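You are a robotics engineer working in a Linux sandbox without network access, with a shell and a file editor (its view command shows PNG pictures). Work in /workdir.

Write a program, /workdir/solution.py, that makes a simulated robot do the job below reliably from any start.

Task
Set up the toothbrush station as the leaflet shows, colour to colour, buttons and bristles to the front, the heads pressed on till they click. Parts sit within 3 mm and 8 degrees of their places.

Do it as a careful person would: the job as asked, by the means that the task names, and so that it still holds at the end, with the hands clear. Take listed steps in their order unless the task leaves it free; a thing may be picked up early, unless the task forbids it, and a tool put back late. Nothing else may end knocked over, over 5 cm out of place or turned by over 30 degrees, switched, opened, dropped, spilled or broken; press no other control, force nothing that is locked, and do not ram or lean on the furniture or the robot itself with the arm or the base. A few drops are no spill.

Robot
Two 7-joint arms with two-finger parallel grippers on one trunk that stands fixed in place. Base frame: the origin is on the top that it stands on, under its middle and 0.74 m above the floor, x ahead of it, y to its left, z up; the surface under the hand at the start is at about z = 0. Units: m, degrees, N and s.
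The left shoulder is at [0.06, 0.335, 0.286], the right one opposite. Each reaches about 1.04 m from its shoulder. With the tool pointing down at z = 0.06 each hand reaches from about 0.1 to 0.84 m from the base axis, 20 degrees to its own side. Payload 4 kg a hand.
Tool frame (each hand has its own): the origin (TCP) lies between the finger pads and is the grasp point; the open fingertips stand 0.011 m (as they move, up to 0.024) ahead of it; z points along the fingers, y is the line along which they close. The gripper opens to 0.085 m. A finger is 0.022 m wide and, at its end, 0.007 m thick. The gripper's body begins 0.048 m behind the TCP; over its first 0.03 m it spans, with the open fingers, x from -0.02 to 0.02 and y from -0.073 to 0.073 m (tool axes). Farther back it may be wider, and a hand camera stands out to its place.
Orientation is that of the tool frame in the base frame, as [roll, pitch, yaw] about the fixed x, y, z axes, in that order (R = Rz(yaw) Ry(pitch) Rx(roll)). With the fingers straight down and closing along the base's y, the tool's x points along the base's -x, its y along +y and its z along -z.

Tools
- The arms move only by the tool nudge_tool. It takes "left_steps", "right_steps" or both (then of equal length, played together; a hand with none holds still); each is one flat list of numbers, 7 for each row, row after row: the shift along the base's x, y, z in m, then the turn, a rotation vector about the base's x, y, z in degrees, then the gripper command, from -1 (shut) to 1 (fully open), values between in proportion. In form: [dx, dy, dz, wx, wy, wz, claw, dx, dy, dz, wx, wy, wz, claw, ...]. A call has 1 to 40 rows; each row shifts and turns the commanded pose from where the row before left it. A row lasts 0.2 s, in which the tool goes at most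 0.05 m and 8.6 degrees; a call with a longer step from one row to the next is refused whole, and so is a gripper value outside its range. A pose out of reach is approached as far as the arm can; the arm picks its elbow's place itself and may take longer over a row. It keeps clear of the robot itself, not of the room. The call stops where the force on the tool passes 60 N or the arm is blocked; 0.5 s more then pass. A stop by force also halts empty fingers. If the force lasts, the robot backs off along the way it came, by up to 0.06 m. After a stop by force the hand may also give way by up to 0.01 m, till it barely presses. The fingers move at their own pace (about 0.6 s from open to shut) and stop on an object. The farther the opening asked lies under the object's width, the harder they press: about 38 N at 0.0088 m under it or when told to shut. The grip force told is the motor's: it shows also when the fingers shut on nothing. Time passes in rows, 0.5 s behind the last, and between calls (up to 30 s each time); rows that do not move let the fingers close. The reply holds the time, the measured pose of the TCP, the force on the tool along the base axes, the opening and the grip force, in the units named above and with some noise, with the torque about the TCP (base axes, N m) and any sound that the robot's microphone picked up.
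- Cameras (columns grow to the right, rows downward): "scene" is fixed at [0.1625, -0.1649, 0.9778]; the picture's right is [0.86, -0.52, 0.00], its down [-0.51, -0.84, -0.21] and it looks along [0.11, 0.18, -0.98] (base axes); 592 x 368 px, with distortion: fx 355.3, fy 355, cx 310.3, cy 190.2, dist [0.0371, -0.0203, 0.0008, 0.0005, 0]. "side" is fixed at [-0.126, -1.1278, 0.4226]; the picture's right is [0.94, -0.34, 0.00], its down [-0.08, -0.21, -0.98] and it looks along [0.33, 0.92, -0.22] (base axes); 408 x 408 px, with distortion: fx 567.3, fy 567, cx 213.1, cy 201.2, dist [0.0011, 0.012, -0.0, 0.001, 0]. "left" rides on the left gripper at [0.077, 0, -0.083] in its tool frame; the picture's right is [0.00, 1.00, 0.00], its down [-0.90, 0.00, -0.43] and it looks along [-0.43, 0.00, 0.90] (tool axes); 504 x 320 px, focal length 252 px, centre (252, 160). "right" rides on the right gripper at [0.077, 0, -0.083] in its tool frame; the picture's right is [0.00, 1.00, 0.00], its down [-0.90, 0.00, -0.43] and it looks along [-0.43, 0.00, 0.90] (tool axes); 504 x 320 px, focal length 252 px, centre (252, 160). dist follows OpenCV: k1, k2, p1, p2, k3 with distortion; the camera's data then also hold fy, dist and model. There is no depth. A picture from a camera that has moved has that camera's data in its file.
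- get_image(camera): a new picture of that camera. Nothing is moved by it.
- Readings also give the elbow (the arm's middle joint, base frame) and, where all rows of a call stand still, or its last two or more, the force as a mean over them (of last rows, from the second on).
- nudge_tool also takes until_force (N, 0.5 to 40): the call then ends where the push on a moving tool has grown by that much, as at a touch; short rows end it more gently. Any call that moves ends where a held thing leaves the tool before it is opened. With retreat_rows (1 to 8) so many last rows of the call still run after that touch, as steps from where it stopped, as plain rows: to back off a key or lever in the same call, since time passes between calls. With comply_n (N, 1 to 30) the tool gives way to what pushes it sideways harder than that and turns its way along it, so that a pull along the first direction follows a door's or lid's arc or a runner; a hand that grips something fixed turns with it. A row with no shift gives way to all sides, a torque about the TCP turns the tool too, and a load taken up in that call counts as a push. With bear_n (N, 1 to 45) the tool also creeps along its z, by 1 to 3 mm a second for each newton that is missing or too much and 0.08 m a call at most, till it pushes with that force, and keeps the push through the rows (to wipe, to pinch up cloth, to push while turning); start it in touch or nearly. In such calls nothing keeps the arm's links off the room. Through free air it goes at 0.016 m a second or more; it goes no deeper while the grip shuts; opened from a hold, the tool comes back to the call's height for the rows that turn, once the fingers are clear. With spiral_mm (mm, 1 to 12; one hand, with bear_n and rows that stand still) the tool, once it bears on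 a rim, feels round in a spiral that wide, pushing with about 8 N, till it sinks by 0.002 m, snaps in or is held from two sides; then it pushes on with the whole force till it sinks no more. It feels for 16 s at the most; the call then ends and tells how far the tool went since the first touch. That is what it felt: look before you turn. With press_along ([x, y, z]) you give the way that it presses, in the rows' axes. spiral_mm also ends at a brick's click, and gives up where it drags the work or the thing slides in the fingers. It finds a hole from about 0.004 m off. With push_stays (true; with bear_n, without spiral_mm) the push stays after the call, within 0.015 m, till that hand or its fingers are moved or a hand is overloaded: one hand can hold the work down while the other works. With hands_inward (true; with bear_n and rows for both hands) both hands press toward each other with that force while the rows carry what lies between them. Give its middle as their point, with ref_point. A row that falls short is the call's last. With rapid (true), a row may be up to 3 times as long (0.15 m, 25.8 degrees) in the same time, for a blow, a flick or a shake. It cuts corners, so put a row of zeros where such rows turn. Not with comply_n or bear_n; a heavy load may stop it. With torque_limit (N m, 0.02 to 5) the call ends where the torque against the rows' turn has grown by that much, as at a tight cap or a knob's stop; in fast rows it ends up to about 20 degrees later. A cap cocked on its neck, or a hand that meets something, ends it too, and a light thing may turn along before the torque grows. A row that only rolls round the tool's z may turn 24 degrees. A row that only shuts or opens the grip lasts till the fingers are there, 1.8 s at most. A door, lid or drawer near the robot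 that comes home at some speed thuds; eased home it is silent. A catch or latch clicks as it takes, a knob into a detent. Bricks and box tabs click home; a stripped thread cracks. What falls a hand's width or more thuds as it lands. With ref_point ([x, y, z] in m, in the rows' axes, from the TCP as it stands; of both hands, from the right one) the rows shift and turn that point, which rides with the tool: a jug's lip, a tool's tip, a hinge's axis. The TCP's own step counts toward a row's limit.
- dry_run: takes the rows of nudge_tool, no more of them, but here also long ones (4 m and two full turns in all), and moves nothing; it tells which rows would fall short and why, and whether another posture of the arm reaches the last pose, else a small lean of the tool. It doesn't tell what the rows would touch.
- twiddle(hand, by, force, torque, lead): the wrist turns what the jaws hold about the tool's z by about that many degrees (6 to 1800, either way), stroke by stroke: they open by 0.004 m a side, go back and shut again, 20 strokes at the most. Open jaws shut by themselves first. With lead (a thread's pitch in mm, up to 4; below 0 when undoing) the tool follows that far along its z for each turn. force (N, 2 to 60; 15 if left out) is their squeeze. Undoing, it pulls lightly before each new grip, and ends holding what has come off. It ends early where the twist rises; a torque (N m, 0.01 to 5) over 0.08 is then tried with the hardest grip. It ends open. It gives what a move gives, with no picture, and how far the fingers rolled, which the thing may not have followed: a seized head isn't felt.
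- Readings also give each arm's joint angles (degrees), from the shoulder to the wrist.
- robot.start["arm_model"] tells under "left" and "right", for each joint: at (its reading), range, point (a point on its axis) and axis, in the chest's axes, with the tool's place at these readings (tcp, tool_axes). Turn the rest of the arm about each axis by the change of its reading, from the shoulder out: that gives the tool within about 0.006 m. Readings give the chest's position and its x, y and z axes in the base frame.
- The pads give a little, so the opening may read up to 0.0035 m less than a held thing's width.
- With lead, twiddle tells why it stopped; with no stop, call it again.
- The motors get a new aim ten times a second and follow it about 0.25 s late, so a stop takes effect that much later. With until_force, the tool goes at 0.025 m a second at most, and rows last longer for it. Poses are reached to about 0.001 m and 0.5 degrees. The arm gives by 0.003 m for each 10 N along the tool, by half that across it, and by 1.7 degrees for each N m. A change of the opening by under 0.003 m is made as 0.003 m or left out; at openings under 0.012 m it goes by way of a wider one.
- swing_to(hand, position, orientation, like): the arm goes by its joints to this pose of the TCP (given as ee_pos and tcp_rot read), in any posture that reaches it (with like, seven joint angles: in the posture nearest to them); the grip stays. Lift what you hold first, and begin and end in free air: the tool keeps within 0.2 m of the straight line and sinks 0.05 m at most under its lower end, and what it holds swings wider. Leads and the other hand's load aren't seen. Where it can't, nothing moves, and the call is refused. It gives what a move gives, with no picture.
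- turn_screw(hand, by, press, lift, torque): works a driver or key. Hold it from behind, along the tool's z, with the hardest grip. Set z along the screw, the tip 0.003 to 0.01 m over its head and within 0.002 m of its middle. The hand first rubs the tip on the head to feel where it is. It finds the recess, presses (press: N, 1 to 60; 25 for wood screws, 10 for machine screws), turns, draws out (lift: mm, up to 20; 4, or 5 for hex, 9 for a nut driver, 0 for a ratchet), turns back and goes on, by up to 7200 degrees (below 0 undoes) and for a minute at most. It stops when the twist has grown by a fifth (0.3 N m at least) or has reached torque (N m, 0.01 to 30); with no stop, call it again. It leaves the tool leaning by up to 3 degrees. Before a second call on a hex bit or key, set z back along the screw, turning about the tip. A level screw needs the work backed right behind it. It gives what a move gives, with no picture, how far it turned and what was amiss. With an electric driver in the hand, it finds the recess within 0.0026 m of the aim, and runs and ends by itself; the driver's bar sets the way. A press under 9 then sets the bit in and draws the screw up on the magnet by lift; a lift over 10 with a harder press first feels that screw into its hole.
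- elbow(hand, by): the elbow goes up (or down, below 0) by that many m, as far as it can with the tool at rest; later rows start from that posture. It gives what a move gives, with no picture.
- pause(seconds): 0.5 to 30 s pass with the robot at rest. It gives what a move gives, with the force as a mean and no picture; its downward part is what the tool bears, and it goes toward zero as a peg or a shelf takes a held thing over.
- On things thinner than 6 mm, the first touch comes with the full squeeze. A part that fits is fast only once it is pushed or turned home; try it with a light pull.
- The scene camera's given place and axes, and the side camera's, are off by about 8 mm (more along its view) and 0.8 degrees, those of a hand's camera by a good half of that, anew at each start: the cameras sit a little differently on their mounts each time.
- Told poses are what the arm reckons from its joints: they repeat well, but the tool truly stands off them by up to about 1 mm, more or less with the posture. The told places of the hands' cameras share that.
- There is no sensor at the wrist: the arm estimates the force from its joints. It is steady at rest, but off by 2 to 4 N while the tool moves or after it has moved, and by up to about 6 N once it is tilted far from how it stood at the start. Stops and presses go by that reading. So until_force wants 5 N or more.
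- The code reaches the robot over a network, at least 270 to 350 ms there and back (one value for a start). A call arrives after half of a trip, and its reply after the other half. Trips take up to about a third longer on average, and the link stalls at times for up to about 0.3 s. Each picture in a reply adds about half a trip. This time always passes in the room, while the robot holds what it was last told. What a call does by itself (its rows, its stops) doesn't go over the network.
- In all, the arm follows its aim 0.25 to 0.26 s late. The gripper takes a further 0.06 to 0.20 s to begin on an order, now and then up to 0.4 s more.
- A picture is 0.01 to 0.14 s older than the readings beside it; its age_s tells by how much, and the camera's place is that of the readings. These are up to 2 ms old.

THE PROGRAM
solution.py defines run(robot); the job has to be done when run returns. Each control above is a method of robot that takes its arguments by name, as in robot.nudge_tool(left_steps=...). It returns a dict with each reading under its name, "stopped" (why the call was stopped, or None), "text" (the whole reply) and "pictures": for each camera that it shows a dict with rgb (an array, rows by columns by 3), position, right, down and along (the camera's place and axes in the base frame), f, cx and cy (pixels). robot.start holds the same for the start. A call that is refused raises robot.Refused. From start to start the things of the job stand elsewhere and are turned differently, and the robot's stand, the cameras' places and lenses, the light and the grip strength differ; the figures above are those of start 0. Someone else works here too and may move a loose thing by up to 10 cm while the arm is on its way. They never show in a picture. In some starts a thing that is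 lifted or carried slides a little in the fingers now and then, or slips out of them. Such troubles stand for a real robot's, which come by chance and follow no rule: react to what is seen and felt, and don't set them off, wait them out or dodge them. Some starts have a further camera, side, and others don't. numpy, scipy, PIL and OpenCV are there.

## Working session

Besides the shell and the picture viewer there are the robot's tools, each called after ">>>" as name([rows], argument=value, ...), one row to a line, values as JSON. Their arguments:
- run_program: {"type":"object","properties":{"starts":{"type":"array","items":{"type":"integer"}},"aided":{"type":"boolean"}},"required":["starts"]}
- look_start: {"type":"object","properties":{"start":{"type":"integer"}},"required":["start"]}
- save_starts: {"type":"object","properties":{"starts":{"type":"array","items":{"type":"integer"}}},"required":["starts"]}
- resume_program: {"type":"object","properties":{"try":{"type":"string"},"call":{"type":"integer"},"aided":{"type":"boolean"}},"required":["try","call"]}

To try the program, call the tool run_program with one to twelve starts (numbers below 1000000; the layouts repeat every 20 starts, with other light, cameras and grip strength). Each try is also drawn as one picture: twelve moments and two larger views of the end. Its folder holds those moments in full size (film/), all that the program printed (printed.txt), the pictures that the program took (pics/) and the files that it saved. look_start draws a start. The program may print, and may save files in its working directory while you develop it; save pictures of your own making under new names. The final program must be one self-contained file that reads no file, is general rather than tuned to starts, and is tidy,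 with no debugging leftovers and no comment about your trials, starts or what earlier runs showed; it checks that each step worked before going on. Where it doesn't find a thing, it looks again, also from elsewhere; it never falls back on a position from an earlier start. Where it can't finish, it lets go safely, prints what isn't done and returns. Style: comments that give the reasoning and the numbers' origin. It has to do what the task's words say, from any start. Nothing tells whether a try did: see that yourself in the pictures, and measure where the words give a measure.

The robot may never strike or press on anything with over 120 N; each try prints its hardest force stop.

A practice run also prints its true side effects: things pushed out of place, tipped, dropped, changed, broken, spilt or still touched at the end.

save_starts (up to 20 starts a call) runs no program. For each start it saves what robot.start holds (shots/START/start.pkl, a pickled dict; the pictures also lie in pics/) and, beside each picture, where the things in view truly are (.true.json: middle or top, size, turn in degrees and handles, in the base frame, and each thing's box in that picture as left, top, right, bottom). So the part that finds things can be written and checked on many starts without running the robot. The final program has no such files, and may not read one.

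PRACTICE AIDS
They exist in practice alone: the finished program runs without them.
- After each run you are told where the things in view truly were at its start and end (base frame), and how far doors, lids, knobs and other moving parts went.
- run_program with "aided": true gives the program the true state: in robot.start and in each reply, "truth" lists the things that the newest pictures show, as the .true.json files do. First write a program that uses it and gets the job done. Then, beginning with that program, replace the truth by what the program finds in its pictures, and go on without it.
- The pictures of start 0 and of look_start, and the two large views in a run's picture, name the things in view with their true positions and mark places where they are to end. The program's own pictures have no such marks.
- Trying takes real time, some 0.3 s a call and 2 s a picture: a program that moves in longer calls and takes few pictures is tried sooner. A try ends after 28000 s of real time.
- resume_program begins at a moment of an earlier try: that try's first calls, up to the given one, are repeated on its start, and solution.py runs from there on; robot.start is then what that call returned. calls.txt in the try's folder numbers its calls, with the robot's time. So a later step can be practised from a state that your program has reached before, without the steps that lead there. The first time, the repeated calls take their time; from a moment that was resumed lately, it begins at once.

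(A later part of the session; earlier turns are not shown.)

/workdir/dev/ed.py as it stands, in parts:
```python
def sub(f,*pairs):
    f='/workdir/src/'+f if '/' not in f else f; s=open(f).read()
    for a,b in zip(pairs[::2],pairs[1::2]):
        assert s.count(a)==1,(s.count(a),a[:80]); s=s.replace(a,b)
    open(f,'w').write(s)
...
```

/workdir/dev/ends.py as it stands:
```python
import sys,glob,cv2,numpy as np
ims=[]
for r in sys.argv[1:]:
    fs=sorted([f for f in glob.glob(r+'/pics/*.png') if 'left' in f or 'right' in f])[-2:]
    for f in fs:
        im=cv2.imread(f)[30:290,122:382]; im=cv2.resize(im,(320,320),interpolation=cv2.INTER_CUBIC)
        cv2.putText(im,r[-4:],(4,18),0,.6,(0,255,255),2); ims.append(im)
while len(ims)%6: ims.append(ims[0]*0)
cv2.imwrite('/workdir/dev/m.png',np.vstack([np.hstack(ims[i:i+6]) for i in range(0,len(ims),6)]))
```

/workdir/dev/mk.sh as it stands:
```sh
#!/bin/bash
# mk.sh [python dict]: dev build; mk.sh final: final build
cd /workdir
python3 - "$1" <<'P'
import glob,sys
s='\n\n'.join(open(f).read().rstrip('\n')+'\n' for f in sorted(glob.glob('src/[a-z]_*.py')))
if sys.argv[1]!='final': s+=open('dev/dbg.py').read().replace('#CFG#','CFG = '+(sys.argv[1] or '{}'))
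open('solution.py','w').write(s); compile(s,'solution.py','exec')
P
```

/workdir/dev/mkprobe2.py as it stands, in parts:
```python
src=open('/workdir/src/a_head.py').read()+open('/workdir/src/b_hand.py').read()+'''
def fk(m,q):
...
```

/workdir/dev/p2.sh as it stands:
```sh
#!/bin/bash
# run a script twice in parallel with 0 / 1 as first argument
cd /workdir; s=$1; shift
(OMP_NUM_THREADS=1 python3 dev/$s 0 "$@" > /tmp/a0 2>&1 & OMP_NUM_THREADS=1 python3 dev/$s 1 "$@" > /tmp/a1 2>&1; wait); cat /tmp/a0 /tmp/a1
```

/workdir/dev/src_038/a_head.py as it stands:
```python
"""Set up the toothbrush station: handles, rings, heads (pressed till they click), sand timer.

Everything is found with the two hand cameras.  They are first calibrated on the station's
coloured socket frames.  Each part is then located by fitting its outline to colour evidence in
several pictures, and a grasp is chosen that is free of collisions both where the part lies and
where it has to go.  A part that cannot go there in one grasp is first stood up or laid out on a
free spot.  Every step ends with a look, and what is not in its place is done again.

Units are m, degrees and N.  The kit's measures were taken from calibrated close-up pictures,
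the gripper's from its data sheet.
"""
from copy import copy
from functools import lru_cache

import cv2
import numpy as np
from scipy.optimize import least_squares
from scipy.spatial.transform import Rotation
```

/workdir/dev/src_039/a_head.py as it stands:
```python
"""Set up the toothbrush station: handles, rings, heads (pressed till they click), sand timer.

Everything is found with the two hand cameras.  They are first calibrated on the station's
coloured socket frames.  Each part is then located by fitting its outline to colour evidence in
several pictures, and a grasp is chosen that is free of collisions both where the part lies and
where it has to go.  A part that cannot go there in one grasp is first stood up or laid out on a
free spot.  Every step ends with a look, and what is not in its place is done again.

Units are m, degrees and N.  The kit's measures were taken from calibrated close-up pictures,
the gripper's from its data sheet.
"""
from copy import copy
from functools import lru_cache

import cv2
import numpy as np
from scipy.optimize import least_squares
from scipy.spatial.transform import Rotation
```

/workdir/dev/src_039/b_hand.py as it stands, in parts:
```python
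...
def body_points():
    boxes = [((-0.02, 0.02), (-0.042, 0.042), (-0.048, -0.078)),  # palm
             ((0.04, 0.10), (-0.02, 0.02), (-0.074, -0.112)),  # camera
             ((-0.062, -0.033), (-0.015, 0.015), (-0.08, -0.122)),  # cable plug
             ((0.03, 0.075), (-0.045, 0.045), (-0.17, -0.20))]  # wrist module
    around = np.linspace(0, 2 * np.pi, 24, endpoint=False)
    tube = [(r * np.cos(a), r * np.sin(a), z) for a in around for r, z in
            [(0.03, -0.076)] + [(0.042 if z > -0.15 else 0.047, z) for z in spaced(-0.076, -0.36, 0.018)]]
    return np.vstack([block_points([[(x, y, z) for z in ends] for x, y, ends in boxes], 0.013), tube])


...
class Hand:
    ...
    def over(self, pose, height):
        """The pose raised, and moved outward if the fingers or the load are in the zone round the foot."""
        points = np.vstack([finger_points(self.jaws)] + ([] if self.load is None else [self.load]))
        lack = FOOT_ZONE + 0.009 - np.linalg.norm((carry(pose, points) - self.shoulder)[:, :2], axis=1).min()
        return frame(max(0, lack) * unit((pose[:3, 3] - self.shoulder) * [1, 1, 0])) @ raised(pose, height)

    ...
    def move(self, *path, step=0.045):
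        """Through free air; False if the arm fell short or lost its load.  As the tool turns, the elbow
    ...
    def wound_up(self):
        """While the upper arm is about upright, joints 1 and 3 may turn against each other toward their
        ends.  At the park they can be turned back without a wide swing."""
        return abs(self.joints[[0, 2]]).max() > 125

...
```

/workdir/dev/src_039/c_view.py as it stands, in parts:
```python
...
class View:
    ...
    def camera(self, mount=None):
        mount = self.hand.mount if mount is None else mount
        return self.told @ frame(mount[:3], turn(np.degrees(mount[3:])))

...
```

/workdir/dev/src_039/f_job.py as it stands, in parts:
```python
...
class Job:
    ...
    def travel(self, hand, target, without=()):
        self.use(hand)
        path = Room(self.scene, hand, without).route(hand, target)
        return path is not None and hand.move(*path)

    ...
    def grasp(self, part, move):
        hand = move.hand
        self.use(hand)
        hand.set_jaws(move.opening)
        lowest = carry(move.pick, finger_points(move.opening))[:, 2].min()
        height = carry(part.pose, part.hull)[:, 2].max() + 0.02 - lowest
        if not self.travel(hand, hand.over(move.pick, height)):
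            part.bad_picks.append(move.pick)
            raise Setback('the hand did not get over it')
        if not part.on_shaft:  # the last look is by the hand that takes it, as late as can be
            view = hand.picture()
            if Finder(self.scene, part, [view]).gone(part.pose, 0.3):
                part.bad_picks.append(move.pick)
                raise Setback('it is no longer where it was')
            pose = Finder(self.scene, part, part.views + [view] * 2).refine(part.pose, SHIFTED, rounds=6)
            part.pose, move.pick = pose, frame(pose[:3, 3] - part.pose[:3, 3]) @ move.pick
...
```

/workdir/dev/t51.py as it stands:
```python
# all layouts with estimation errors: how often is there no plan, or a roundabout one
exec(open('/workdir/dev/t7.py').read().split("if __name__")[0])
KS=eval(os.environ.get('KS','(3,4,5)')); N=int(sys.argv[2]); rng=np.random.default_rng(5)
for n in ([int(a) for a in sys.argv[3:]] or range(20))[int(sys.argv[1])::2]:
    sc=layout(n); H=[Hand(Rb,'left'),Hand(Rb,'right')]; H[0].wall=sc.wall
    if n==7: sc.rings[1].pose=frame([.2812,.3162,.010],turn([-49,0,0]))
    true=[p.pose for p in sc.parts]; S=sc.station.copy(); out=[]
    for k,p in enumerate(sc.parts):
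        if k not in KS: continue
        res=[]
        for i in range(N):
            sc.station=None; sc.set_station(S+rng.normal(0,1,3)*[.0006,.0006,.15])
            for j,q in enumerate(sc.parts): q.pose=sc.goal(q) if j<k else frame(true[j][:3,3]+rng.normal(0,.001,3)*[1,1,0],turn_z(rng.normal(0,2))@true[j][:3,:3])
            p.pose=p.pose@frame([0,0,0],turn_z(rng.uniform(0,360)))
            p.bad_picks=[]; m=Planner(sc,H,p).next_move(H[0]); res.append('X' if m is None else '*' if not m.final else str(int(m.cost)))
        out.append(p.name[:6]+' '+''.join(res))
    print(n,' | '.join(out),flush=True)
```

```bash
cd /workdir && python3 - <<'E'
exec(open('/workdir/dev/ed.py').read())
sub('b_hand.py',"((0.03, 0.075), (-0.045, 0.045), (-0.17, -0.20))]  # wrist module","((0.03, 0.072), (-0.045, 0.045), (-0.138, -0.18))]  # wrist module")
sub('a_head.py',"""Units are m, degrees and N.  The kit's measures were taken from calibrated close-up pictures,
the gripper's from its data sheet.""","""Units are m, degrees and N.  The kit's measures were taken from calibrated close-up pictures,
the gripper's from its data sheet and from pictures by the other hand's camera.""")
sub('f_job.py',"""        if not self.travel(hand, hand.over(move.pick, height)):
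            part.bad_picks""","""        arrived = self.travel(hand, hand.over(move.pick, height))
        if arrived and hand.wound_up():  # once more by way of the park: with a load it can't unwind
            arrived = self.travel(hand, hand.over(move.pick, height))
        if not arrived:
            part.bad_picks""")
E
dev/mk.sh final; cat > dev/t56.py <<'E'
import sys
sys.argv=[sys.argv[0]]+[str(n) for n in range(20)][int(sys.argv[1])::2]
exec(open('/workdir/dev/t7.py').read())
E
time dev/p2.sh t56.py
```

```text
0 12s l0 0/180>0/180 c-0.0 z0.03 | l0 0/180>0/180 c-0.0 z0.03 | l0 0/180>0/180 c-0.0 z0.03 | l0 0/0>0/0 c-0.0 z0.17 | l0 0/15>0/15 c-0.0 z0.17 | r0 5/180>5/180 c0.3 z0.18 | r0 0/180>0/180 c-0.0 z0.17 | r0 0/180>0/180 c-0.0 z0.17 | r0 0/180>0/180 c-0.0 z0.17 | r0 20/150>20/135 c0.4 z0.06
2 9s l0 0/180>0/180 c-0.0 z0.03 | l0 0/180>0/180 c0.1 z0.03 | l0 0/180>0/180 c0.1 z0.03 | r0 0/330>0/330 c0.2 z0.17 | r0 5/165>5/165 c0.1 z0.18 | l0 30/165>30/165 c1.7 z0.18 | r0 0/180>0/180 c0.1 z0.17 | r0 0/180>0/180 c-0.0 z0.17 | r0 0/180>0/180 c-0.0 z0.17 | r0 40/360>50/330 c3.2 z0.13
4 9s l0 0/180>0/180 c-0.0 z0.03 | l0 0/180>0/180 c0.1 z0.03 | l0 0/180>0/180 c0.1 z0.03 | l0 30/210>30/210 c1.5 z0.18 | r0 0/180>0/180 c0.1 z0.17 | r0 0/225>0/225 c-0.0 z0.17 | r0 0/180>0/180 c-0.0 z0.17 | r0 0/180>0/180 c-0.0 z0.17 | r0 0/180>0/180 c-0.0 z0.17 | r0 20/135>20/135 c0.4 z0.06
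6 9s l0 0/180>0/180 c-0.0 z0.03 | l0 0/180>0/180 c-0.0 z0.03 | l0 0/180>0/180 c-0.0 z0.03 | l0 0/0>0/0 c-0.0 z0.17 | r0 0/150>0/150 c0.1 z0.17 | l0 30/150>30/180 c1.7 z0.18 | r0 0/180>0/180 c0.1 z0.17 | r0 0/180>0/180 c-0.0 z0.17 | r0 0/180>0/180 c-0.0 z0.17 | r1* 35/180>35/90 c5.4 z0.01 | r0 33/94>60/105 c2.8 z0.08
8 10s l0 0/180>0/180 c-0.0 z0.03 | l0 0/180>0/180 c0.1 z0.03 | l0 0/180>0/180 c-0.0 z0.03 | r0 0/135>0/135 c0.1 z0.17 | r0 0/135>0/135 c-0.0 z0.17 | l0 30/165>30/165 c1.5 z0.17 | r0 0/180>0/180 c0.1 z0.17 | r0 0/180>0/180 c-0.0 z0.17 | r0 0/180>0/180 c-0.0 z0.17 | r1* 16/179>16/119 c4.3 z0.12 | r0 38/125>55/120 c2.7 z0.09
10 8s l0 0/180>0/180 c-0.0 z0.03 | l0 0/180>0/180 c0.1 z0.03 | l0 0/180>0/180 c0.1 z0.03 | l0 35/180>35/180 c1.9 z0.18 | l1* 35/183>35/153 c5.6 z0.02 | l0 45/243>45/225 c2.9 z0.17 | l0 30/180>30/180 c1.9 z0.18 | r0 0/180>0/180 c0.1 z0.17 | r0 0/180>0/180 c-0.0 z0.17 | r0 0/180>0/180 c-0.0 z0.17 | r0 38/265>55/135 c3.0 z0.09
12 11s l0 0/180>0/180 c-0.0 z0.03 | l0 0/180>0/180 c0.1 z0.03 | l0 0/180>0/180 c-0.0 z0.03 | l0 0/15>0/15 c0.1 z0.17 | r0 0/135>0/135 c0.1 z0.17 | r0 0/135>0/135 c-0.0 z0.17 | r0 0/180>0/180 c-0.0 z0.17 | r0 0/180>0/180 c-0.0 z0.17 | r0 0/180>0/180 c-0.0 z0.17 | r0 20/150>20/135 c0.4 z0.06
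14 8s l0 0/180>0/180 c-0.0 z0.03 | l0 0/180>0/180 c0.1 z0.03 | l0 0/180>0/180 c-0.0 z0.03 | l0 15/165>15/165 c0.5 z0.17 | l0 0/180>0/180 c-0.0 z0.18 | l0 5/120>5/120 c0.1 z0.17 | r0 0/180>0/180 c0.1 z0.17 | r0 0/180>0/180 c-0.0 z0.17 | r0 0/180>0/180 c-0.0 z0.17 | r0 25/195>25/135 c0.8 z0.07
16 8s l0 0/180>0/180 c-0.0 z0.03 | l0 0/180>0/180 c0.1 z0.03 | l0 0/180>0/180 c0.1 z0.03 | l0 15/120>15/120 c0.7 z0.17 | l0 15/195>15/195 c0.7 z0.17 | l0 15/165>15/165 c0.5 z0.17 | r0 0/180>0/180 c0.1 z0.17 | r0 0/180>0/180 c-0.0 z0.17 | r0 0/180>0/180 c-0.0 z0.17 | r0 15/135>15/90 c0.6 z0.04
18 7s l0 0/180>0/180 c-0.0 z0.03 | l0 0/180>0/180 c-0.0 z0.03 | l0 0/180>0/180 c-0.0 z0.03 | l0 0/15>0/15 c-0.0 z0.17 | r0 0/135>0/135 c0.1 z0.17 | l0 0/180>0/180 c0.1 z0.18 | r0 0/180>0/180 c0.1 z0.17 | r0 0/180>0/180 c-0.0 z0.17 | r0 0/180>0/180 c-0.0 z0.17 | r0 20/150>20/135 c0.4 z0.06
1 12s l0 0/180>0/180 c-0.0 z0.03 | l0 0/180>0/180 c0.1 z0.03 | l0 0/180>0/180 c0.1 z0.03 | r0 0/195>0/195 c0.5 z0.18 | r0 0/135>0/135 c-0.0 z0.17 | l0 30/165>30/165 c1.4 z0.18 | r0 0/180>0/180 c0.1 z0.17 | r0 0/180>0/180 c-0.0 z0.17 | r0 0/180>0/180 c-0.0 z0.17 | r0 20/165>20/135 c0.4 z0.06
3 9s l0 0/180>0/180 c-0.0 z0.03 | l0 5/180>5/180 c0.2 z0.03 | l0 0/180>0/180 c0.1 z0.03 | l0 30/150>30/150 c1.7 z0.17 | r0 0/375>0/360 c0.3 z0.17 | l0 40/210>40/210 c2.8 z0.01 | r0 5/180>5/180 c0.2 z0.17 | r0 0/180>0/180 c-0.0 z0.17 | r0 0/180>0/180 c-0.0 z0.17 | r0 25/210>25/135 c0.8 z0.06
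5 7s l0 0/180>0/180 c-0.0 z0.03 | l0 0/180>0/180 c-0.0 z0.03 | l0 0/180>0/180 c-0.0 z0.03 | r0 5/180>5/180 c0.3 z0.18 | r0 20/180>20/180 c1.2 z0.17 | r0 0/135>0/135 c-0.0 z0.17 | r0 0/180>0/180 c-0.0 z0.17 | r0 0/180>0/180 c-0.0 z0.17 | r0 0/180>0/180 c-0.0 z0.17 | r0 25/165>25/135 c0.7 z0.06
7 10s l0 0/180>0/180 c-0.0 z0.03 | l0 0/180>0/180 c0.1 z0.03 | l0 0/180>0/180 c-0.0 z0.03 | r0 0/135>0/135 c0.1 z0.17 | l0 30/103>20/90 c1.8 z0.17 | l0 10/180>10/180 c0.3 z0.17 | r0 0/180>0/180 c0.1 z0.17 | r0 0/180>0/180 c-0.0 z0.17 | r0 0/180>0/180 c-0.0 z0.17 | r0* 25/177>25/117 c4.1 z0.02 | r0 38/125>55/120 c2.6 z0.09
9 10s l0 0/180>0/180 c-0.0 z0.03 | l0 0/180>0/180 c-0.0 z0.03 | l0 0/180>0/180 c-0.0 z0.03 | l0 20/165>20/165 c1.0 z0.18 | l0 0/15>0/15 c-0.0 z0.17 | r0 0/135>0/135 c0.1 z0.17 | r0 0/180>0/180 c-0.0 z0.17 | r0 0/180>0/180 c-0.0 z0.17 | r0 0/180>0/180 c-0.0 z0.17 | r0 20/285>20/135 c0.6 z0.10
11 11s l0 0/180>0/180 c-0.0 z0.03 | l0 0/180>0/180 c0.1 z0.03 | l0 0/180>0/180 c0.1 z0.03 | r0 10/180>10/180 c0.4 z0.18 | l0 0/15>0/15 c0.1 z0.17 | l0 35/165>35/165 c2.1 z0.18 | r0 0/180>0/180 c0.1 z0.17 | r0 0/180>0/180 c-0.0 z0.17 | r0 0/180>0/180 c-0.0 z0.17 | r1* 15/180>15/120 c4.1 z0.02 | r0 38/125>55/120 c2.7 z0.08
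13 12s l0 0/180>0/180 c-0.0 z0.03 | l0 0/180>0/180 c-0.0 z0.03 | l0 0/180>0/180 c-0.0 z0.03 | l0 10/180>10/180 c0.3 z0.17 | l0 0/15>0/15 c0.0 z0.17 | l0 5/180>5/180 c0.1 z0.17 | r0 0/180>0/180 c0.1 z0.17 | r0 0/180>0/180 c-0.0 z0.17 | r0 0/180>0/180 c-0.0 z0.17 | r0 20/270>20/135 c0.6 z0.08
15 10s l0 0/180>0/180 c-0.0 z0.03 | l0 0/180>0/180 c0.1 z0.03 | l0 0/180>0/180 c-0.0 z0.03 | l0 25/165>25/180 c1.0 z0.17 | l0 15/150>15/150 c0.7 z0.17 | l0 25/180>25/180 c1.2 z0.18 | r0 0/180>0/180 c0.1 z0.17 | r0 0/180>0/180 c-0.0 z0.17 | r0 0/180>0/180 c-0.0 z0.17 | r0 15/105>15/90 c0.6 z0.04
17 8s l0 0/180>0/180 c-0.0 z0.03 | l0 0/180>0/180 c0.1 z0.03 | l0 0/180>0/180 c-0.0 z0.03 | r0 5/165>5/165 c0.3 z0.18 | l0 30/225>30/225 c1.8 z0.18 | l0 15/165>15/165 c0.9 z0.17 | r0 0/180>0/180 c0.1 z0.17 | r0 0/180>0/180 c-0.0 z0.17 | r0 0/180>0/180 c-0.0 z0.17 | r1* 15/180>15/120 c4.1 z0.02 | r0 38/125>55/120 c2.7 z0.09
19 15s l0 0/180>0/180 c-0.0 z0.03 | l0 0/180>0/180 c0.1 z0.03 | l0 0/180>0/180 c-0.0 z0.03 | r1* 0/366>0/306 c4.6 z0.02 | l0 35/216>55/30 c3.2 z0.17 | r0 0/165>0/165 c0.1 z0.18 | l0 15/195>15/195 c0.7 z0.18 | r0 0/180>0/180 c0.1 z0.17 | r0 0/180>0/180 c-0.0 z0.17 | r0 0/180>0/180 c-0.0 z0.17 | r0 20/180>20/135 c0.5 z0.07
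real	1m44.925s
user	3m4.028s
sys	0m9.074s
```

```bash
cd /workdir && time KS='(9,)' dev/p2.sh t51.py 4
```

```text
0 sand t 0000
2 sand t 3333
4 sand t 0000
6 sand t ****
8 sand t ****
10 sand t 3333
12 sand t 0000
14 sand t 0000
16 sand t 0000
18 sand t 0000
1 sand t 0000
3 sand t 0000
5 sand t 0000
7 sand t ****
9 sand t 0000
11 sand t ****
13 sand t 0000
15 sand t 0000
17 sand t ****
19 sand t 0000
real	1m50.844s
user	3m1.640s
sys	0m5.122s
```

```bash
cd /workdir && dev/mk.sh final && md5sum solution.py && awk 'length>120' solution.py | wc -l && cp solution.py dev/final_046.py && cp -r src dev/src_046 && diff dev/final_039.py solution.py
```

```text
9b5db40e8e48f4932cb06bad4ad23d22  solution.py
0
10c10
< the gripper's from its data sheet.
---
> the gripper's from its data sheet and from pictures by the other hand's camera.
147c147
<              ((0.03, 0.075), (-0.045, 0.045), (-0.17, -0.20))]  # wrist module
---
>              ((0.03, 0.072), (-0.045, 0.045), (-0.138, -0.18))]  # wrist module
1549c1549,1552
<         if not self.travel(hand, hand.over(move.pick, height)):
---
>         arrived = self.travel(hand, hand.over(move.pick, height))
>         if arrived and hand.wound_up():  # once more by way of the park: with a load it can't unwind
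>             arrived = self.travel(hand, hand.over(move.pick, height))
>         if not arrived:
```

>>> run_program(starts=[1115,1108,1111,1110,1106,1107,1102,1117,1119,1103])

```text
start 1115: the program ran to its end; ended at 658 s after 260 calls; force stops 0; side effects: none; picture: runs/046_start1115/film.png
truly, at the start (base frame, m): blue brush handle middle [0.42, 0.14, 0.084], turned -90.0 degrees; blue brush ring middle [0.216, 0.347, 0.005], turned 117.0 degrees; orange brush handle middle [0.42, 0.27, 0.084], turned -90.0 degrees; orange brush ring middle [0.236, 0.237, 0.014], turned -105.0 degrees; pink brush handle middle [0.42, 0.205, 0.084], turned -90.0 degrees; pink brush ring middle [0.221, 0.277, 0.014], turned 43.0 degrees; sand timer middle [0.248, 0.004, 0.047], turned -44.0 degrees; sonic brush head middle [0.412, -0.185, 0.044], turned -90.0 degrees; sonic brush head middle [0.412, -0.245, 0.044], turned -90.0 degrees; sonic brush head middle [0.412, -0.305, 0.044], turned -90.0 degrees; toothbrush station middle [0.35, -0.02, 0.021], turned -90.0 degrees; toothbrush leaflet middle [0.626, 0.019, 0.133], turned -87.0 degrees; green work board middle [0.36, -0.02, 0.012], turned -90.0 degrees
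truly, at the end (base frame, m): blue brush handle middle [0.35, 0.048, 0.092], turned -90.0 degrees; blue brush ring middle [0.35, 0.048, 0.147], turned 116.0 degrees; orange brush handle middle [0.35, -0.004, 0.092], turned -90.0 degrees; orange brush ring middle [0.35, -0.004, 0.147], turned -102.0 degrees; pink brush handle middle [0.35, -0.056, 0.092], turned -90.0 degrees; pink brush ring middle [0.351, -0.056, 0.147], turned 58.0 degrees; sand timer middle [0.351, -0.103, 0.055], turned -58.0 degrees; sonic brush head middle [0.347, -0.056, 0.187], turned -89.0 degrees; sonic brush head middle [0.348, -0.004, 0.187], turned -91.0 degrees; sonic brush head middle [0.348, 0.048, 0.187], turned -90.0 degrees
The station is set up.

start 1108: the program ran to its end; ended at 706 s after 281 calls; force stops 0; side effects: none; picture: runs/046_start1108/film.png
truly, at the start (base frame, m): blue brush handle middle [0.37, 0.14, 0.084], turned -90.0 degrees; blue brush ring middle [0.195, 0.284, 0.014], turned 14.0 degrees; orange brush handle middle [0.37, 0.27, 0.084], turned -90.0 degrees; orange brush ring middle [0.187, 0.032, 0.014], turned -7.0 degrees; pink brush handle middle [0.37, 0.205, 0.084], turned -90.0 degrees; pink brush ring middle [0.211, 0.151, 0.014], turned 102.0 degrees; sand timer middle [0.122, -0.015, 0.012], turned 86.0 degrees; sonic brush head middle [0.362, -0.185, 0.044], turned -90.0 degrees; sonic brush head middle [0.362, -0.245, 0.044], turned -90.0 degrees; sonic brush head middle [0.362, -0.305, 0.044], turned -90.0 degrees; toothbrush leaflet middle [0.573, -0.041, 0.133], turned -92.0 degrees; toothbrush station middle [0.3, -0.02, 0.021], turned -90.0 degrees; green work board middle [0.31, -0.02, 0.012], turned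 -90.0 degrees
truly, at the end (base frame, m): blue brush handle middle [0.3, 0.048, 0.092], turned -89.0 degrees; blue brush ring middle [0.3, 0.048, 0.147], turned 14.0 degrees; orange brush handle middle [0.3, -0.004, 0.092], turned -90.0 degrees; orange brush ring middle [0.3, -0.003, 0.147], turned -7.0 degrees; pink brush handle middle [0.3, -0.056, 0.092], turned -90.0 degrees; pink brush ring middle [0.299, -0.056, 0.147], turned 85.0 degrees; sand timer middle [0.301, -0.104, 0.055], turned 2.0 degrees; sonic brush head middle [0.297, -0.056, 0.187], turned -90.0 degrees; sonic brush head middle [0.298, -0.004, 0.187], turned -90.0 degrees; sonic brush head middle [0.298, 0.048, 0.187], turned -90.0 degrees; toothbrush leaflet middle [0.573, -0.041, 0.133], turned -92.0 degrees
The station is set up.

start 1111: the program ran to its end; ended at 696 s after 281 calls; force stops 0; side effects: none; picture: runs/046_start1111/film.png
truly, at the start (base frame, m): blue brush handle middle [0.37, 0.19, 0.084], turned -90.0 degrees; blue brush ring middle [0.145, 0.319, 0.005], turned -129.0 degrees; orange brush handle middle [0.37, 0.32, 0.084], turned -90.0 degrees; orange brush ring middle [0.215, -0.076, 0.014], turned -55.0 degrees; pink brush handle middle [0.37, 0.255, 0.084], turned -90.0 degrees; pink brush ring middle [0.16, 0.086, 0.005], turned -87.0 degrees; sand timer middle [0.124, -0.056, 0.012], turned -90.0 degrees; sonic brush head middle [0.362, -0.135, 0.044], turned -90.0 degrees; sonic brush head middle [0.362, -0.195, 0.044], turned -90.0 degrees; sonic brush head middle [0.362, -0.255, 0.044], turned -90.0 degrees; toothbrush leaflet middle [0.581, -0.01, 0.133], turned -90.0 degrees; toothbrush station middle [0.3, 0.03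, 0.021], turned -90.0 degrees; green work board middle [0.31, 0.03, 0.012], turned -90.0 degrees
truly, at the end (base frame, m): blue brush handle middle [0.301, 0.098, 0.092], turned -90.0 degrees; blue brush ring middle [0.3, 0.098, 0.147], turned -128.0 degrees; orange brush handle middle [0.3, 0.046, 0.092], turned -90.0 degrees; orange brush ring middle [0.301, 0.046, 0.147], turned -54.0 degrees; pink brush handle middle [0.3, -0.006, 0.092], turned -90.0 degrees; pink brush ring middle [0.301, -0.006, 0.147], turned -86.0 degrees; sand timer middle [0.3, -0.054, 0.055], turned 162.0 degrees; sonic brush head middle [0.298, -0.006, 0.187], turned -91.0 degrees; sonic brush head middle [0.298, 0.046, 0.187], turned -90.0 degrees; sonic brush head middle [0.298, 0.098, 0.187], turned -89.0 degrees
The station is set up.

start 1110: the program ran to its end; ended at 829 s after 310 calls; force stops 0; side effects: none; picture: runs/046_start1110/film.png
truly, at the start (base frame, m): blue brush handle middle [0.37, 0.24, 0.084], turned -90.0 degrees; blue brush ring middle [0.156, 0.217, 0.005], turned 86.0 degrees; orange brush handle middle [0.37, 0.37, 0.084], turned -90.0 degrees; orange brush ring middle [0.162, 0.291, 0.009], turned -87.0 degrees; pink brush handle middle [0.37, 0.305, 0.084], turned -90.0 degrees; pink brush ring middle [0.157, 0.39, 0.005], turned -62.0 degrees; sand timer middle [0.244, -0.301, 0.012], turned 1.0 degrees; sonic brush head middle [0.362, -0.085, 0.044], turned -90.0 degrees; sonic brush head middle [0.362, -0.145, 0.044], turned -90.0 degrees; sonic brush head middle [0.362, -0.205, 0.044], turned -90.0 degrees; toothbrush leaflet middle [0.579, -0.021, 0.133], turned -89.0 degrees; toothbrush station middle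 [0.3, 0.08, 0.021], turned -90.0 degrees; green work board middle [0.31, 0.08, 0.012], turned -90.0 degrees
truly, at the end (base frame, m): blue brush handle middle [0.3, 0.148, 0.092], turned -90.0 degrees; blue brush ring middle [0.301, 0.148, 0.147], turned 87.0 degrees; orange brush handle middle [0.3, 0.096, 0.092], turned -90.0 degrees; orange brush ring middle [0.3, 0.096, 0.147], turned 52.0 degrees; pink brush handle middle [0.3, 0.044, 0.092], turned -89.0 degrees; pink brush ring middle [0.3, 0.044, 0.147], turned -66.0 degrees; sand timer middle [0.3, -0.004, 0.055], turned -19.0 degrees; sonic brush head middle [0.297, 0.044, 0.187], turned -90.0 degrees; sonic brush head middle [0.297, 0.096, 0.187], turned -91.0 degrees; sonic brush head middle [0.297, 0.148, 0.187], turned -89.0 degrees
sand timer: it did not get there
The station is set up.

start 1106: the program ran to its end; ended at 743 s after 290 calls; force stops 0; side effects: none; picture: runs/046_start1106/film.png
truly, at the start (base frame, m): blue brush handle middle [0.37, 0.04, 0.084], turned -90.0 degrees; blue brush ring middle [0.173, 0.272, 0.005], turned 132.0 degrees; orange brush handle middle [0.37, 0.17, 0.084], turned -90.0 degrees; orange brush ring middle [0.173, 0.123, 0.014], turned 112.0 degrees; pink brush handle middle [0.37, 0.105, 0.084], turned -90.0 degrees; pink brush ring middle [0.2, -0.023, 0.014], turned -53.0 degrees; sand timer middle [0.132, -0.272, 0.012], turned 90.0 degrees; sonic brush head middle [0.362, -0.285, 0.044], turned -90.0 degrees; sonic brush head middle [0.362, -0.345, 0.044], turned -90.0 degrees; sonic brush head middle [0.362, -0.405, 0.044], turned -90.0 degrees; toothbrush leaflet middle [0.568, -0.187, 0.133], turned -91.0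 degrees; toothbrush station middle [0.3, -0.12, 0.021], turned -90.0 degrees; green work board middle [0.31, -0.12, 0.012], turned -90.0 degrees
truly, at the end (base frame, m): blue brush handle middle [0.3, -0.052, 0.092], turned -91.0 degrees; blue brush ring middle [0.3, -0.052, 0.147], turned 160.0 degrees; orange brush handle middle [0.3, -0.104, 0.092], turned -90.0 degrees; orange brush ring middle [0.3, -0.103, 0.147], turned 113.0 degrees; pink brush handle middle [0.3, -0.156, 0.092], turned -90.0 degrees; pink brush ring middle [0.299, -0.156, 0.147], turned -52.0 degrees; sand timer middle [0.301, -0.204, 0.055], turned 57.0 degrees; sonic brush head middle [0.297, -0.156, 0.187], turned -90.0 degrees; sonic brush head middle [0.297, -0.104, 0.187], turned -90.0 degrees; sonic brush head middle [0.298, -0.052, 0.187], turned -89.0 degrees; toothbrush leaflet middle [0.568, -0.187, 0.133], turned -91.0 degrees; toothbrush station middle [0.3, -0.12, 0.021], turned -90.0 degrees
The station is set up.

start 1107: the program ran to its end; ended at 716 s after 289 calls; force stops 0; side effects: none; picture: runs/046_start1107/film.png
truly, at the start (base frame, m): blue brush handle middle [0.42, 0.14, 0.084], turned -90.0 degrees; blue brush ring middle [0.303, 0.226, 0.014], turned 28.0 degrees; orange brush handle middle [0.42, 0.27, 0.084], turned -90.0 degrees; orange brush ring middle [0.281, 0.316, 0.01], turned 116.0 degrees; pink brush handle middle [0.42, 0.205, 0.084], turned -90.0 degrees; pink brush ring middle [0.261, 0.147, 0.014], turned -15.0 degrees; sand timer middle [0.172, -0.194, 0.012], turned 90.0 degrees; sonic brush head middle [0.412, -0.185, 0.044], turned -90.0 degrees; sonic brush head middle [0.412, -0.245, 0.044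], turned -90.0 degrees; sonic brush head middle [0.412, -0.305, 0.044], turned -90.0 degrees; toothbrush leaflet middle [0.636, -0.022, 0.133], turned -89.0 degrees; toothbrush station middle [0.35, -0.02, 0.021], turned -90.0 degrees; green work board middle [0.36, -0.02, 0.012], turned -90.0 degrees
truly, at the end (base frame, m): blue brush handle middle [0.35, 0.048, 0.092], turned -90.0 degrees; blue brush ring middle [0.35, 0.048, 0.147], turned 29.0 degrees; orange brush handle middle [0.35, -0.004, 0.092], turned -90.0 degrees; orange brush ring middle [0.351, -0.004, 0.147], turned 53.0 degrees; pink brush handle middle [0.35, -0.056, 0.092], turned -89.0 degrees; pink brush ring middle [0.35, -0.056, 0.148], turned -15.0 degrees; sand timer middle [0.35, -0.104, 0.055], turned 99.0 degrees; sonic brush head middle [0.347, -0.056, 0.187], turned -91.0 degrees; sonic brush head middle [0.348, -0.004, 0.187], turned -89.0 degrees; sonic brush head middle [0.348, 0.048, 0.187], turned -89.0 degrees
The station is set up.

start 1102: the program ran to its end; ended at 656 s after 266 calls; force stops 0; side effects: none; picture: runs/046_start1102/film.png
truly, at the start (base frame, m): blue brush handle middle [0.37, 0.19, 0.084], turned -90.0 degrees; blue brush ring middle [0.147, 0.225, 0.005], turned 173.0 degrees; orange brush handle middle [0.37, 0.32, 0.084], turned -90.0 degrees; orange brush ring middle [0.147, 0.15, 0.005], turned -23.0 degrees; pink brush handle middle [0.37, 0.255, 0.084], turned -90.0 degrees; pink brush ring middle [0.222, 0.084, 0.014], turned 47.0 degrees; sand timer middle [0.126, -0.131, 0.012], turned 89.0 degrees; sonic brush head middle [0.362, -0.135, 0.044], turned -90.0 degrees; sonic brush head middle [0.362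, -0.195, 0.044], turned -90.0 degrees; sonic brush head middle [0.362, -0.255, 0.044], turned -90.0 degrees; toothbrush station middle [0.3, 0.03, 0.021], turned -90.0 degrees; toothbrush leaflet middle [0.576, 0.059, 0.133], turned -88.0 degrees; green work board middle [0.31, 0.03, 0.012], turned -90.0 degrees
truly, at the end (base frame, m): blue brush handle middle [0.3, 0.098, 0.092], turned -90.0 degrees; blue brush ring middle [0.3, 0.098, 0.147], turned 180.0 degrees; orange brush handle middle [0.3, 0.046, 0.092], turned -90.0 degrees; orange brush ring middle [0.3, 0.046, 0.147], turned -23.0 degrees; pink brush handle middle [0.3, -0.006, 0.092], turned -90.0 degrees; pink brush ring middle [0.301, -0.006, 0.147], turned 47.0 degrees; sand timer middle [0.301, -0.054, 0.055], turned 71.0 degrees; sonic brush head middle [0.298, -0.006, 0.187], turned -90.0 degrees; sonic brush head middle [0.297, 0.046, 0.187], turned -89.0 degrees; sonic brush head middle [0.298, 0.098, 0.187], turned -88.0 degrees; toothbrush leaflet middle [0.576, 0.059, 0.133], turned -88.0 degrees
The station is set up.

start 1117: the program ran to its end; ended at 803 s after 318 calls; force stops 0; side effects: none; picture: runs/046_start1117/film.png
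truly, at the start (base frame, m): blue brush handle middle [0.37, 0.14, 0.084], turned -90.0 degrees; blue brush ring middle [0.243, 0.29, 0.014], turned 142.0 degrees; orange brush handle middle [0.37, 0.27, 0.084], turned -90.0 degrees; orange brush ring middle [0.203, 0.338, 0.005], turned 78.0 degrees; pink brush handle middle [0.37, 0.205, 0.084], turned -90.0 degrees; pink brush ring middle [0.147, 0.166, 0.005], turned 173.0 degrees; sand timer middle [0.123, -0.068, 0.012], turned -85.0 degrees; sonic brush head middle [0.362, -0.185, 0.044], turned -90.0 degrees; sonic brush head middle [0.362, -0.245, 0.044], turned -90.0 degrees; sonic brush head middle [0.362, -0.305, 0.044], turned -90.0 degrees; toothbrush leaflet middle [0.581, -0.105, 0.133], turned -87.0 degrees; toothbrush station middle [0.3, -0.02, 0.021], turned -90.0 degrees; green work board middle [0.31, -0.02, 0.012], turned -90.0 degrees
truly, at the end (base frame, m): blue brush handle middle [0.301, 0.048, 0.092], turned -90.0 degrees; blue brush ring middle [0.3, 0.048, 0.147], turned 140.0 degrees; orange brush handle middle [0.3, -0.004, 0.092], turned -90.0 degrees; orange brush ring middle [0.301, -0.004, 0.147], turned 77.0 degrees; pink brush handle middle [0.3, -0.056, 0.092], turned -90.0 degrees; pink brush ring middle [0.3, -0.055, 0.147], turned 175.0 degrees; sand timer middle [0.299, -0.105, 0.055], turned -101.0 degrees; sonic brush head middle [0.298, -0.056, 0.187], turned -92.0 degrees; sonic brush head middle [0.298, -0.004, 0.187], turned -91.0 degrees; sonic brush head middle [0.298, 0.048, 0.187], turned -90.0 degrees; toothbrush leaflet middle [0.581, -0.105, 0.133], turned -87.0 degrees
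blue ring: it slipped out of the fingers
The station is set up.

start 1119: the program ran to its end; ended at 757 s after 296 calls; force stops 0; side effects: none; picture: runs/046_start1119/film.png
truly, at the start (base frame, m): blue brush handle middle [0.42, 0.14, 0.084], turned -90.0 degrees; blue brush ring middle [0.275, 0.364, 0.005], turned 93.0 degrees; orange brush handle middle [0.42, 0.27, 0.084], turned -90.0 degrees; orange brush ring middle [0.195, 0.119, 0.005], turned -50.0 degrees; pink brush handle middle [0.42, 0.205, 0.084], turned -90.0 degrees; pink brush ring middle [0.206, 0.048, 0.009], turned 96.0 degrees; sand timer middle [0.195, -0.142, 0.038], turned -174.0 degrees; sonic brush head middle [0.412, -0.185, 0.044], turned -90.0 degrees; sonic brush head middle [0.412, -0.245, 0.044], turned -90.0 degrees; sonic brush head middle [0.412, -0.305, 0.044], turned -90.0 degrees; toothbrush station middle [0.35, -0.02, 0.021], turned -90.0 degrees; green work board middle [0.36, -0.02, 0.012], turned -90.0 degrees; toothbrush leaflet middle [0.638, 0.072, 0.133], turned -88.0 degrees
truly, at the end (base frame, m): blue brush handle middle [0.35, 0.048, 0.092], turned -90.0 degrees; blue brush ring middle [0.35, 0.048, 0.147], turned 90.0 degrees; orange brush handle middle [0.35, -0.004, 0.092], turned -90.0 degrees; orange brush ring middle [0.35, -0.004, 0.147], turned -48.0 degrees; pink brush handle middle [0.35, -0.056, 0.092], turned -90.0 degrees; pink brush ring middle [0.35, -0.055, 0.147], turned 141.0 degrees; sand timer middle [0.35, -0.104, 0.055], turned 144.0 degrees; sonic brush head middle [0.347, -0.056, 0.187], turned -90.0 degrees; sonic brush head middle [0.347, -0.004, 0.187], turned -90.0 degrees; sonic brush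 head middle [0.348, 0.048, 0.187], turned -89.0 degrees; toothbrush leaflet middle [0.638, 0.072, 0.133], turned -88.0 degrees
The station is set up.

start 1103: the program ran to its end; ended at 730 s after 301 calls; force stops 0; side effects: none; picture: runs/046_start1103/film.png
truly, at the start (base frame, m): blue brush handle middle [0.32, 0.19, 0.084], turned -90.0 degrees; blue brush ring middle [0.098, 0.399, 0.005], turned -4.0 degrees; orange brush handle middle [0.32, 0.32, 0.084], turned -90.0 degrees; orange brush ring middle [0.175, 0.118, 0.014], turned 105.0 degrees; pink brush handle middle [0.32, 0.255, 0.084], turned -90.0 degrees; pink brush ring middle [0.167, 0.289, 0.014], turned 171.0 degrees; sand timer middle [0.181, -0.245, 0.047], turned -173.0 degrees; sonic brush head middle [0.312, -0.135, 0.044], turned -90.0 degrees; sonic brush head middle [0.312, -0.195, 0.044], turned -90.0 degrees; sonic brush head middle [0.312, -0.255, 0.044], turned -90.0 degrees; toothbrush leaflet middle [0.534, 0.024, 0.133], turned -90.0 degrees; toothbrush station middle [0.25, 0.03, 0.021], turned -90.0 degrees; green work board middle [0.26, 0.03, 0.012], turned -90.0 degrees
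truly, at the end (base frame, m): blue brush handle middle [0.25, 0.097, 0.092], turned -90.0 degrees; blue brush ring middle [0.25, 0.097, 0.147], turned -3.0 degrees; orange brush handle middle [0.25, 0.046, 0.092], turned -89.0 degrees; orange brush ring middle [0.25, 0.047, 0.147], turned 89.0 degrees; pink brush handle middle [0.25, -0.006, 0.092], turned -88.0 degrees; pink brush ring middle [0.25, -0.006, 0.147], turned 158.0 degrees; sand timer middle [0.251, -0.054, 0.055], turned 113.0 degrees; sonic brush head middle [0.247, -0.006, 0.187], turned -91.0 degrees; sonic brush head middle [0.248, 0.046, 0.187], turned -90.0 degrees; sonic brush head middle [0.247, 0.097, 0.187], turned -89.0 degrees; toothbrush leaflet middle [0.534, 0.024, 0.133], turned -90.0 degrees
pink ring: it is no longer where it was
The station is set up.
```

```bash
cd /workdir && python3 dev/ends.py runs/046_* && cp dev/m.png dev/m0.png; python3 - <<'E'
import glob,cv2,numpy as np
run='046_start1110'; fs=sorted(glob.glob(f'runs/{run}/pics/*.png'))[-16:]; ims=[]
calls=[l.split()[0] for l in open(f'runs/{run}/calls.txt') if 'get_image' in l][-16:]
for f,c in zip(fs,calls):
    im=cv2.imread(f); cv2.putText(im,'call '+c,(4,18),0,.6,(0,255,255),2); ims.append(im)
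cv2.imwrite('dev/m.png',np.vstack([np.hstack(ims[i:i+4]) for i in range(0,len(ims),4)]))
E
tail -62 runs/046_start1110/calls.txt | tr '\n' ';'
```

```text
249 648.1 s nudge_tool;250 648.5 s get_image;251 653.4 s nudge_tool;252 655.3 s nudge_tool;253 656.6 s nudge_tool;254 657.0 s get_image;255 661.3 s nudge_tool;256 665.8 s nudge_tool;257 666.2 s get_image;258 670.0 s nudge_tool;259 671.7 s nudge_tool;260 680.1 s nudge_tool;261 683.8 s nudge_tool;262 684.2 s get_image;263 686.1 s nudge_tool;264 688.3 s nudge_tool;265 705.8 s nudge_tool;266 715.1 s nudge_tool;267 720.0 s nudge_tool;268 723.4 s nudge_tool;269 724.9 s nudge_tool;270 726.3 s nudge_tool;271 731.6 s nudge_tool;272 733.3 s nudge_tool;273 733.7 s get_image;274 738.9 s nudge_tool;275 740.3 s nudge_tool;276 741.6 s nudge_tool;277 741.9 s get_image;278 746.7 s nudge_tool;279 748.0 s nudge_tool;280 748.6 s get_image;281 754.2 s nudge_tool;282 755.5 s nudge_tool;283 755.9 s get_image;284 764.7 s nudge_tool;285 769.9 s nudge_tool;286 773.0 s nudge_tool;287 773.3 s get_image;288 776.9 s nudge_tool;289 778.6 s nudge_tool;290 782.5 s nudge_tool;291 782.8 s get_image;292 784.9 s nudge_tool;293 788.4 s nudge_tool;294 789.9 s nudge_tool;295 791.4 s nudge_tool;296 794.1 s nudge_tool;297 795.7 s nudge_tool;298 796.1 s get_image;299 801.9 s nudge_tool;300 806.5 s nudge_tool;301 807.8 s nudge_tool;302 808.1 s get_image;303 812.7 s nudge_tool;304 814.0 s nudge_tool;305 814.4 s get_image;306 819.7 s nudge_tool;307 821.4 s nudge_tool;308 822.6 s nudge_tool;309 823.1 s get_image;310 829.2 s nudge_tool;
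```

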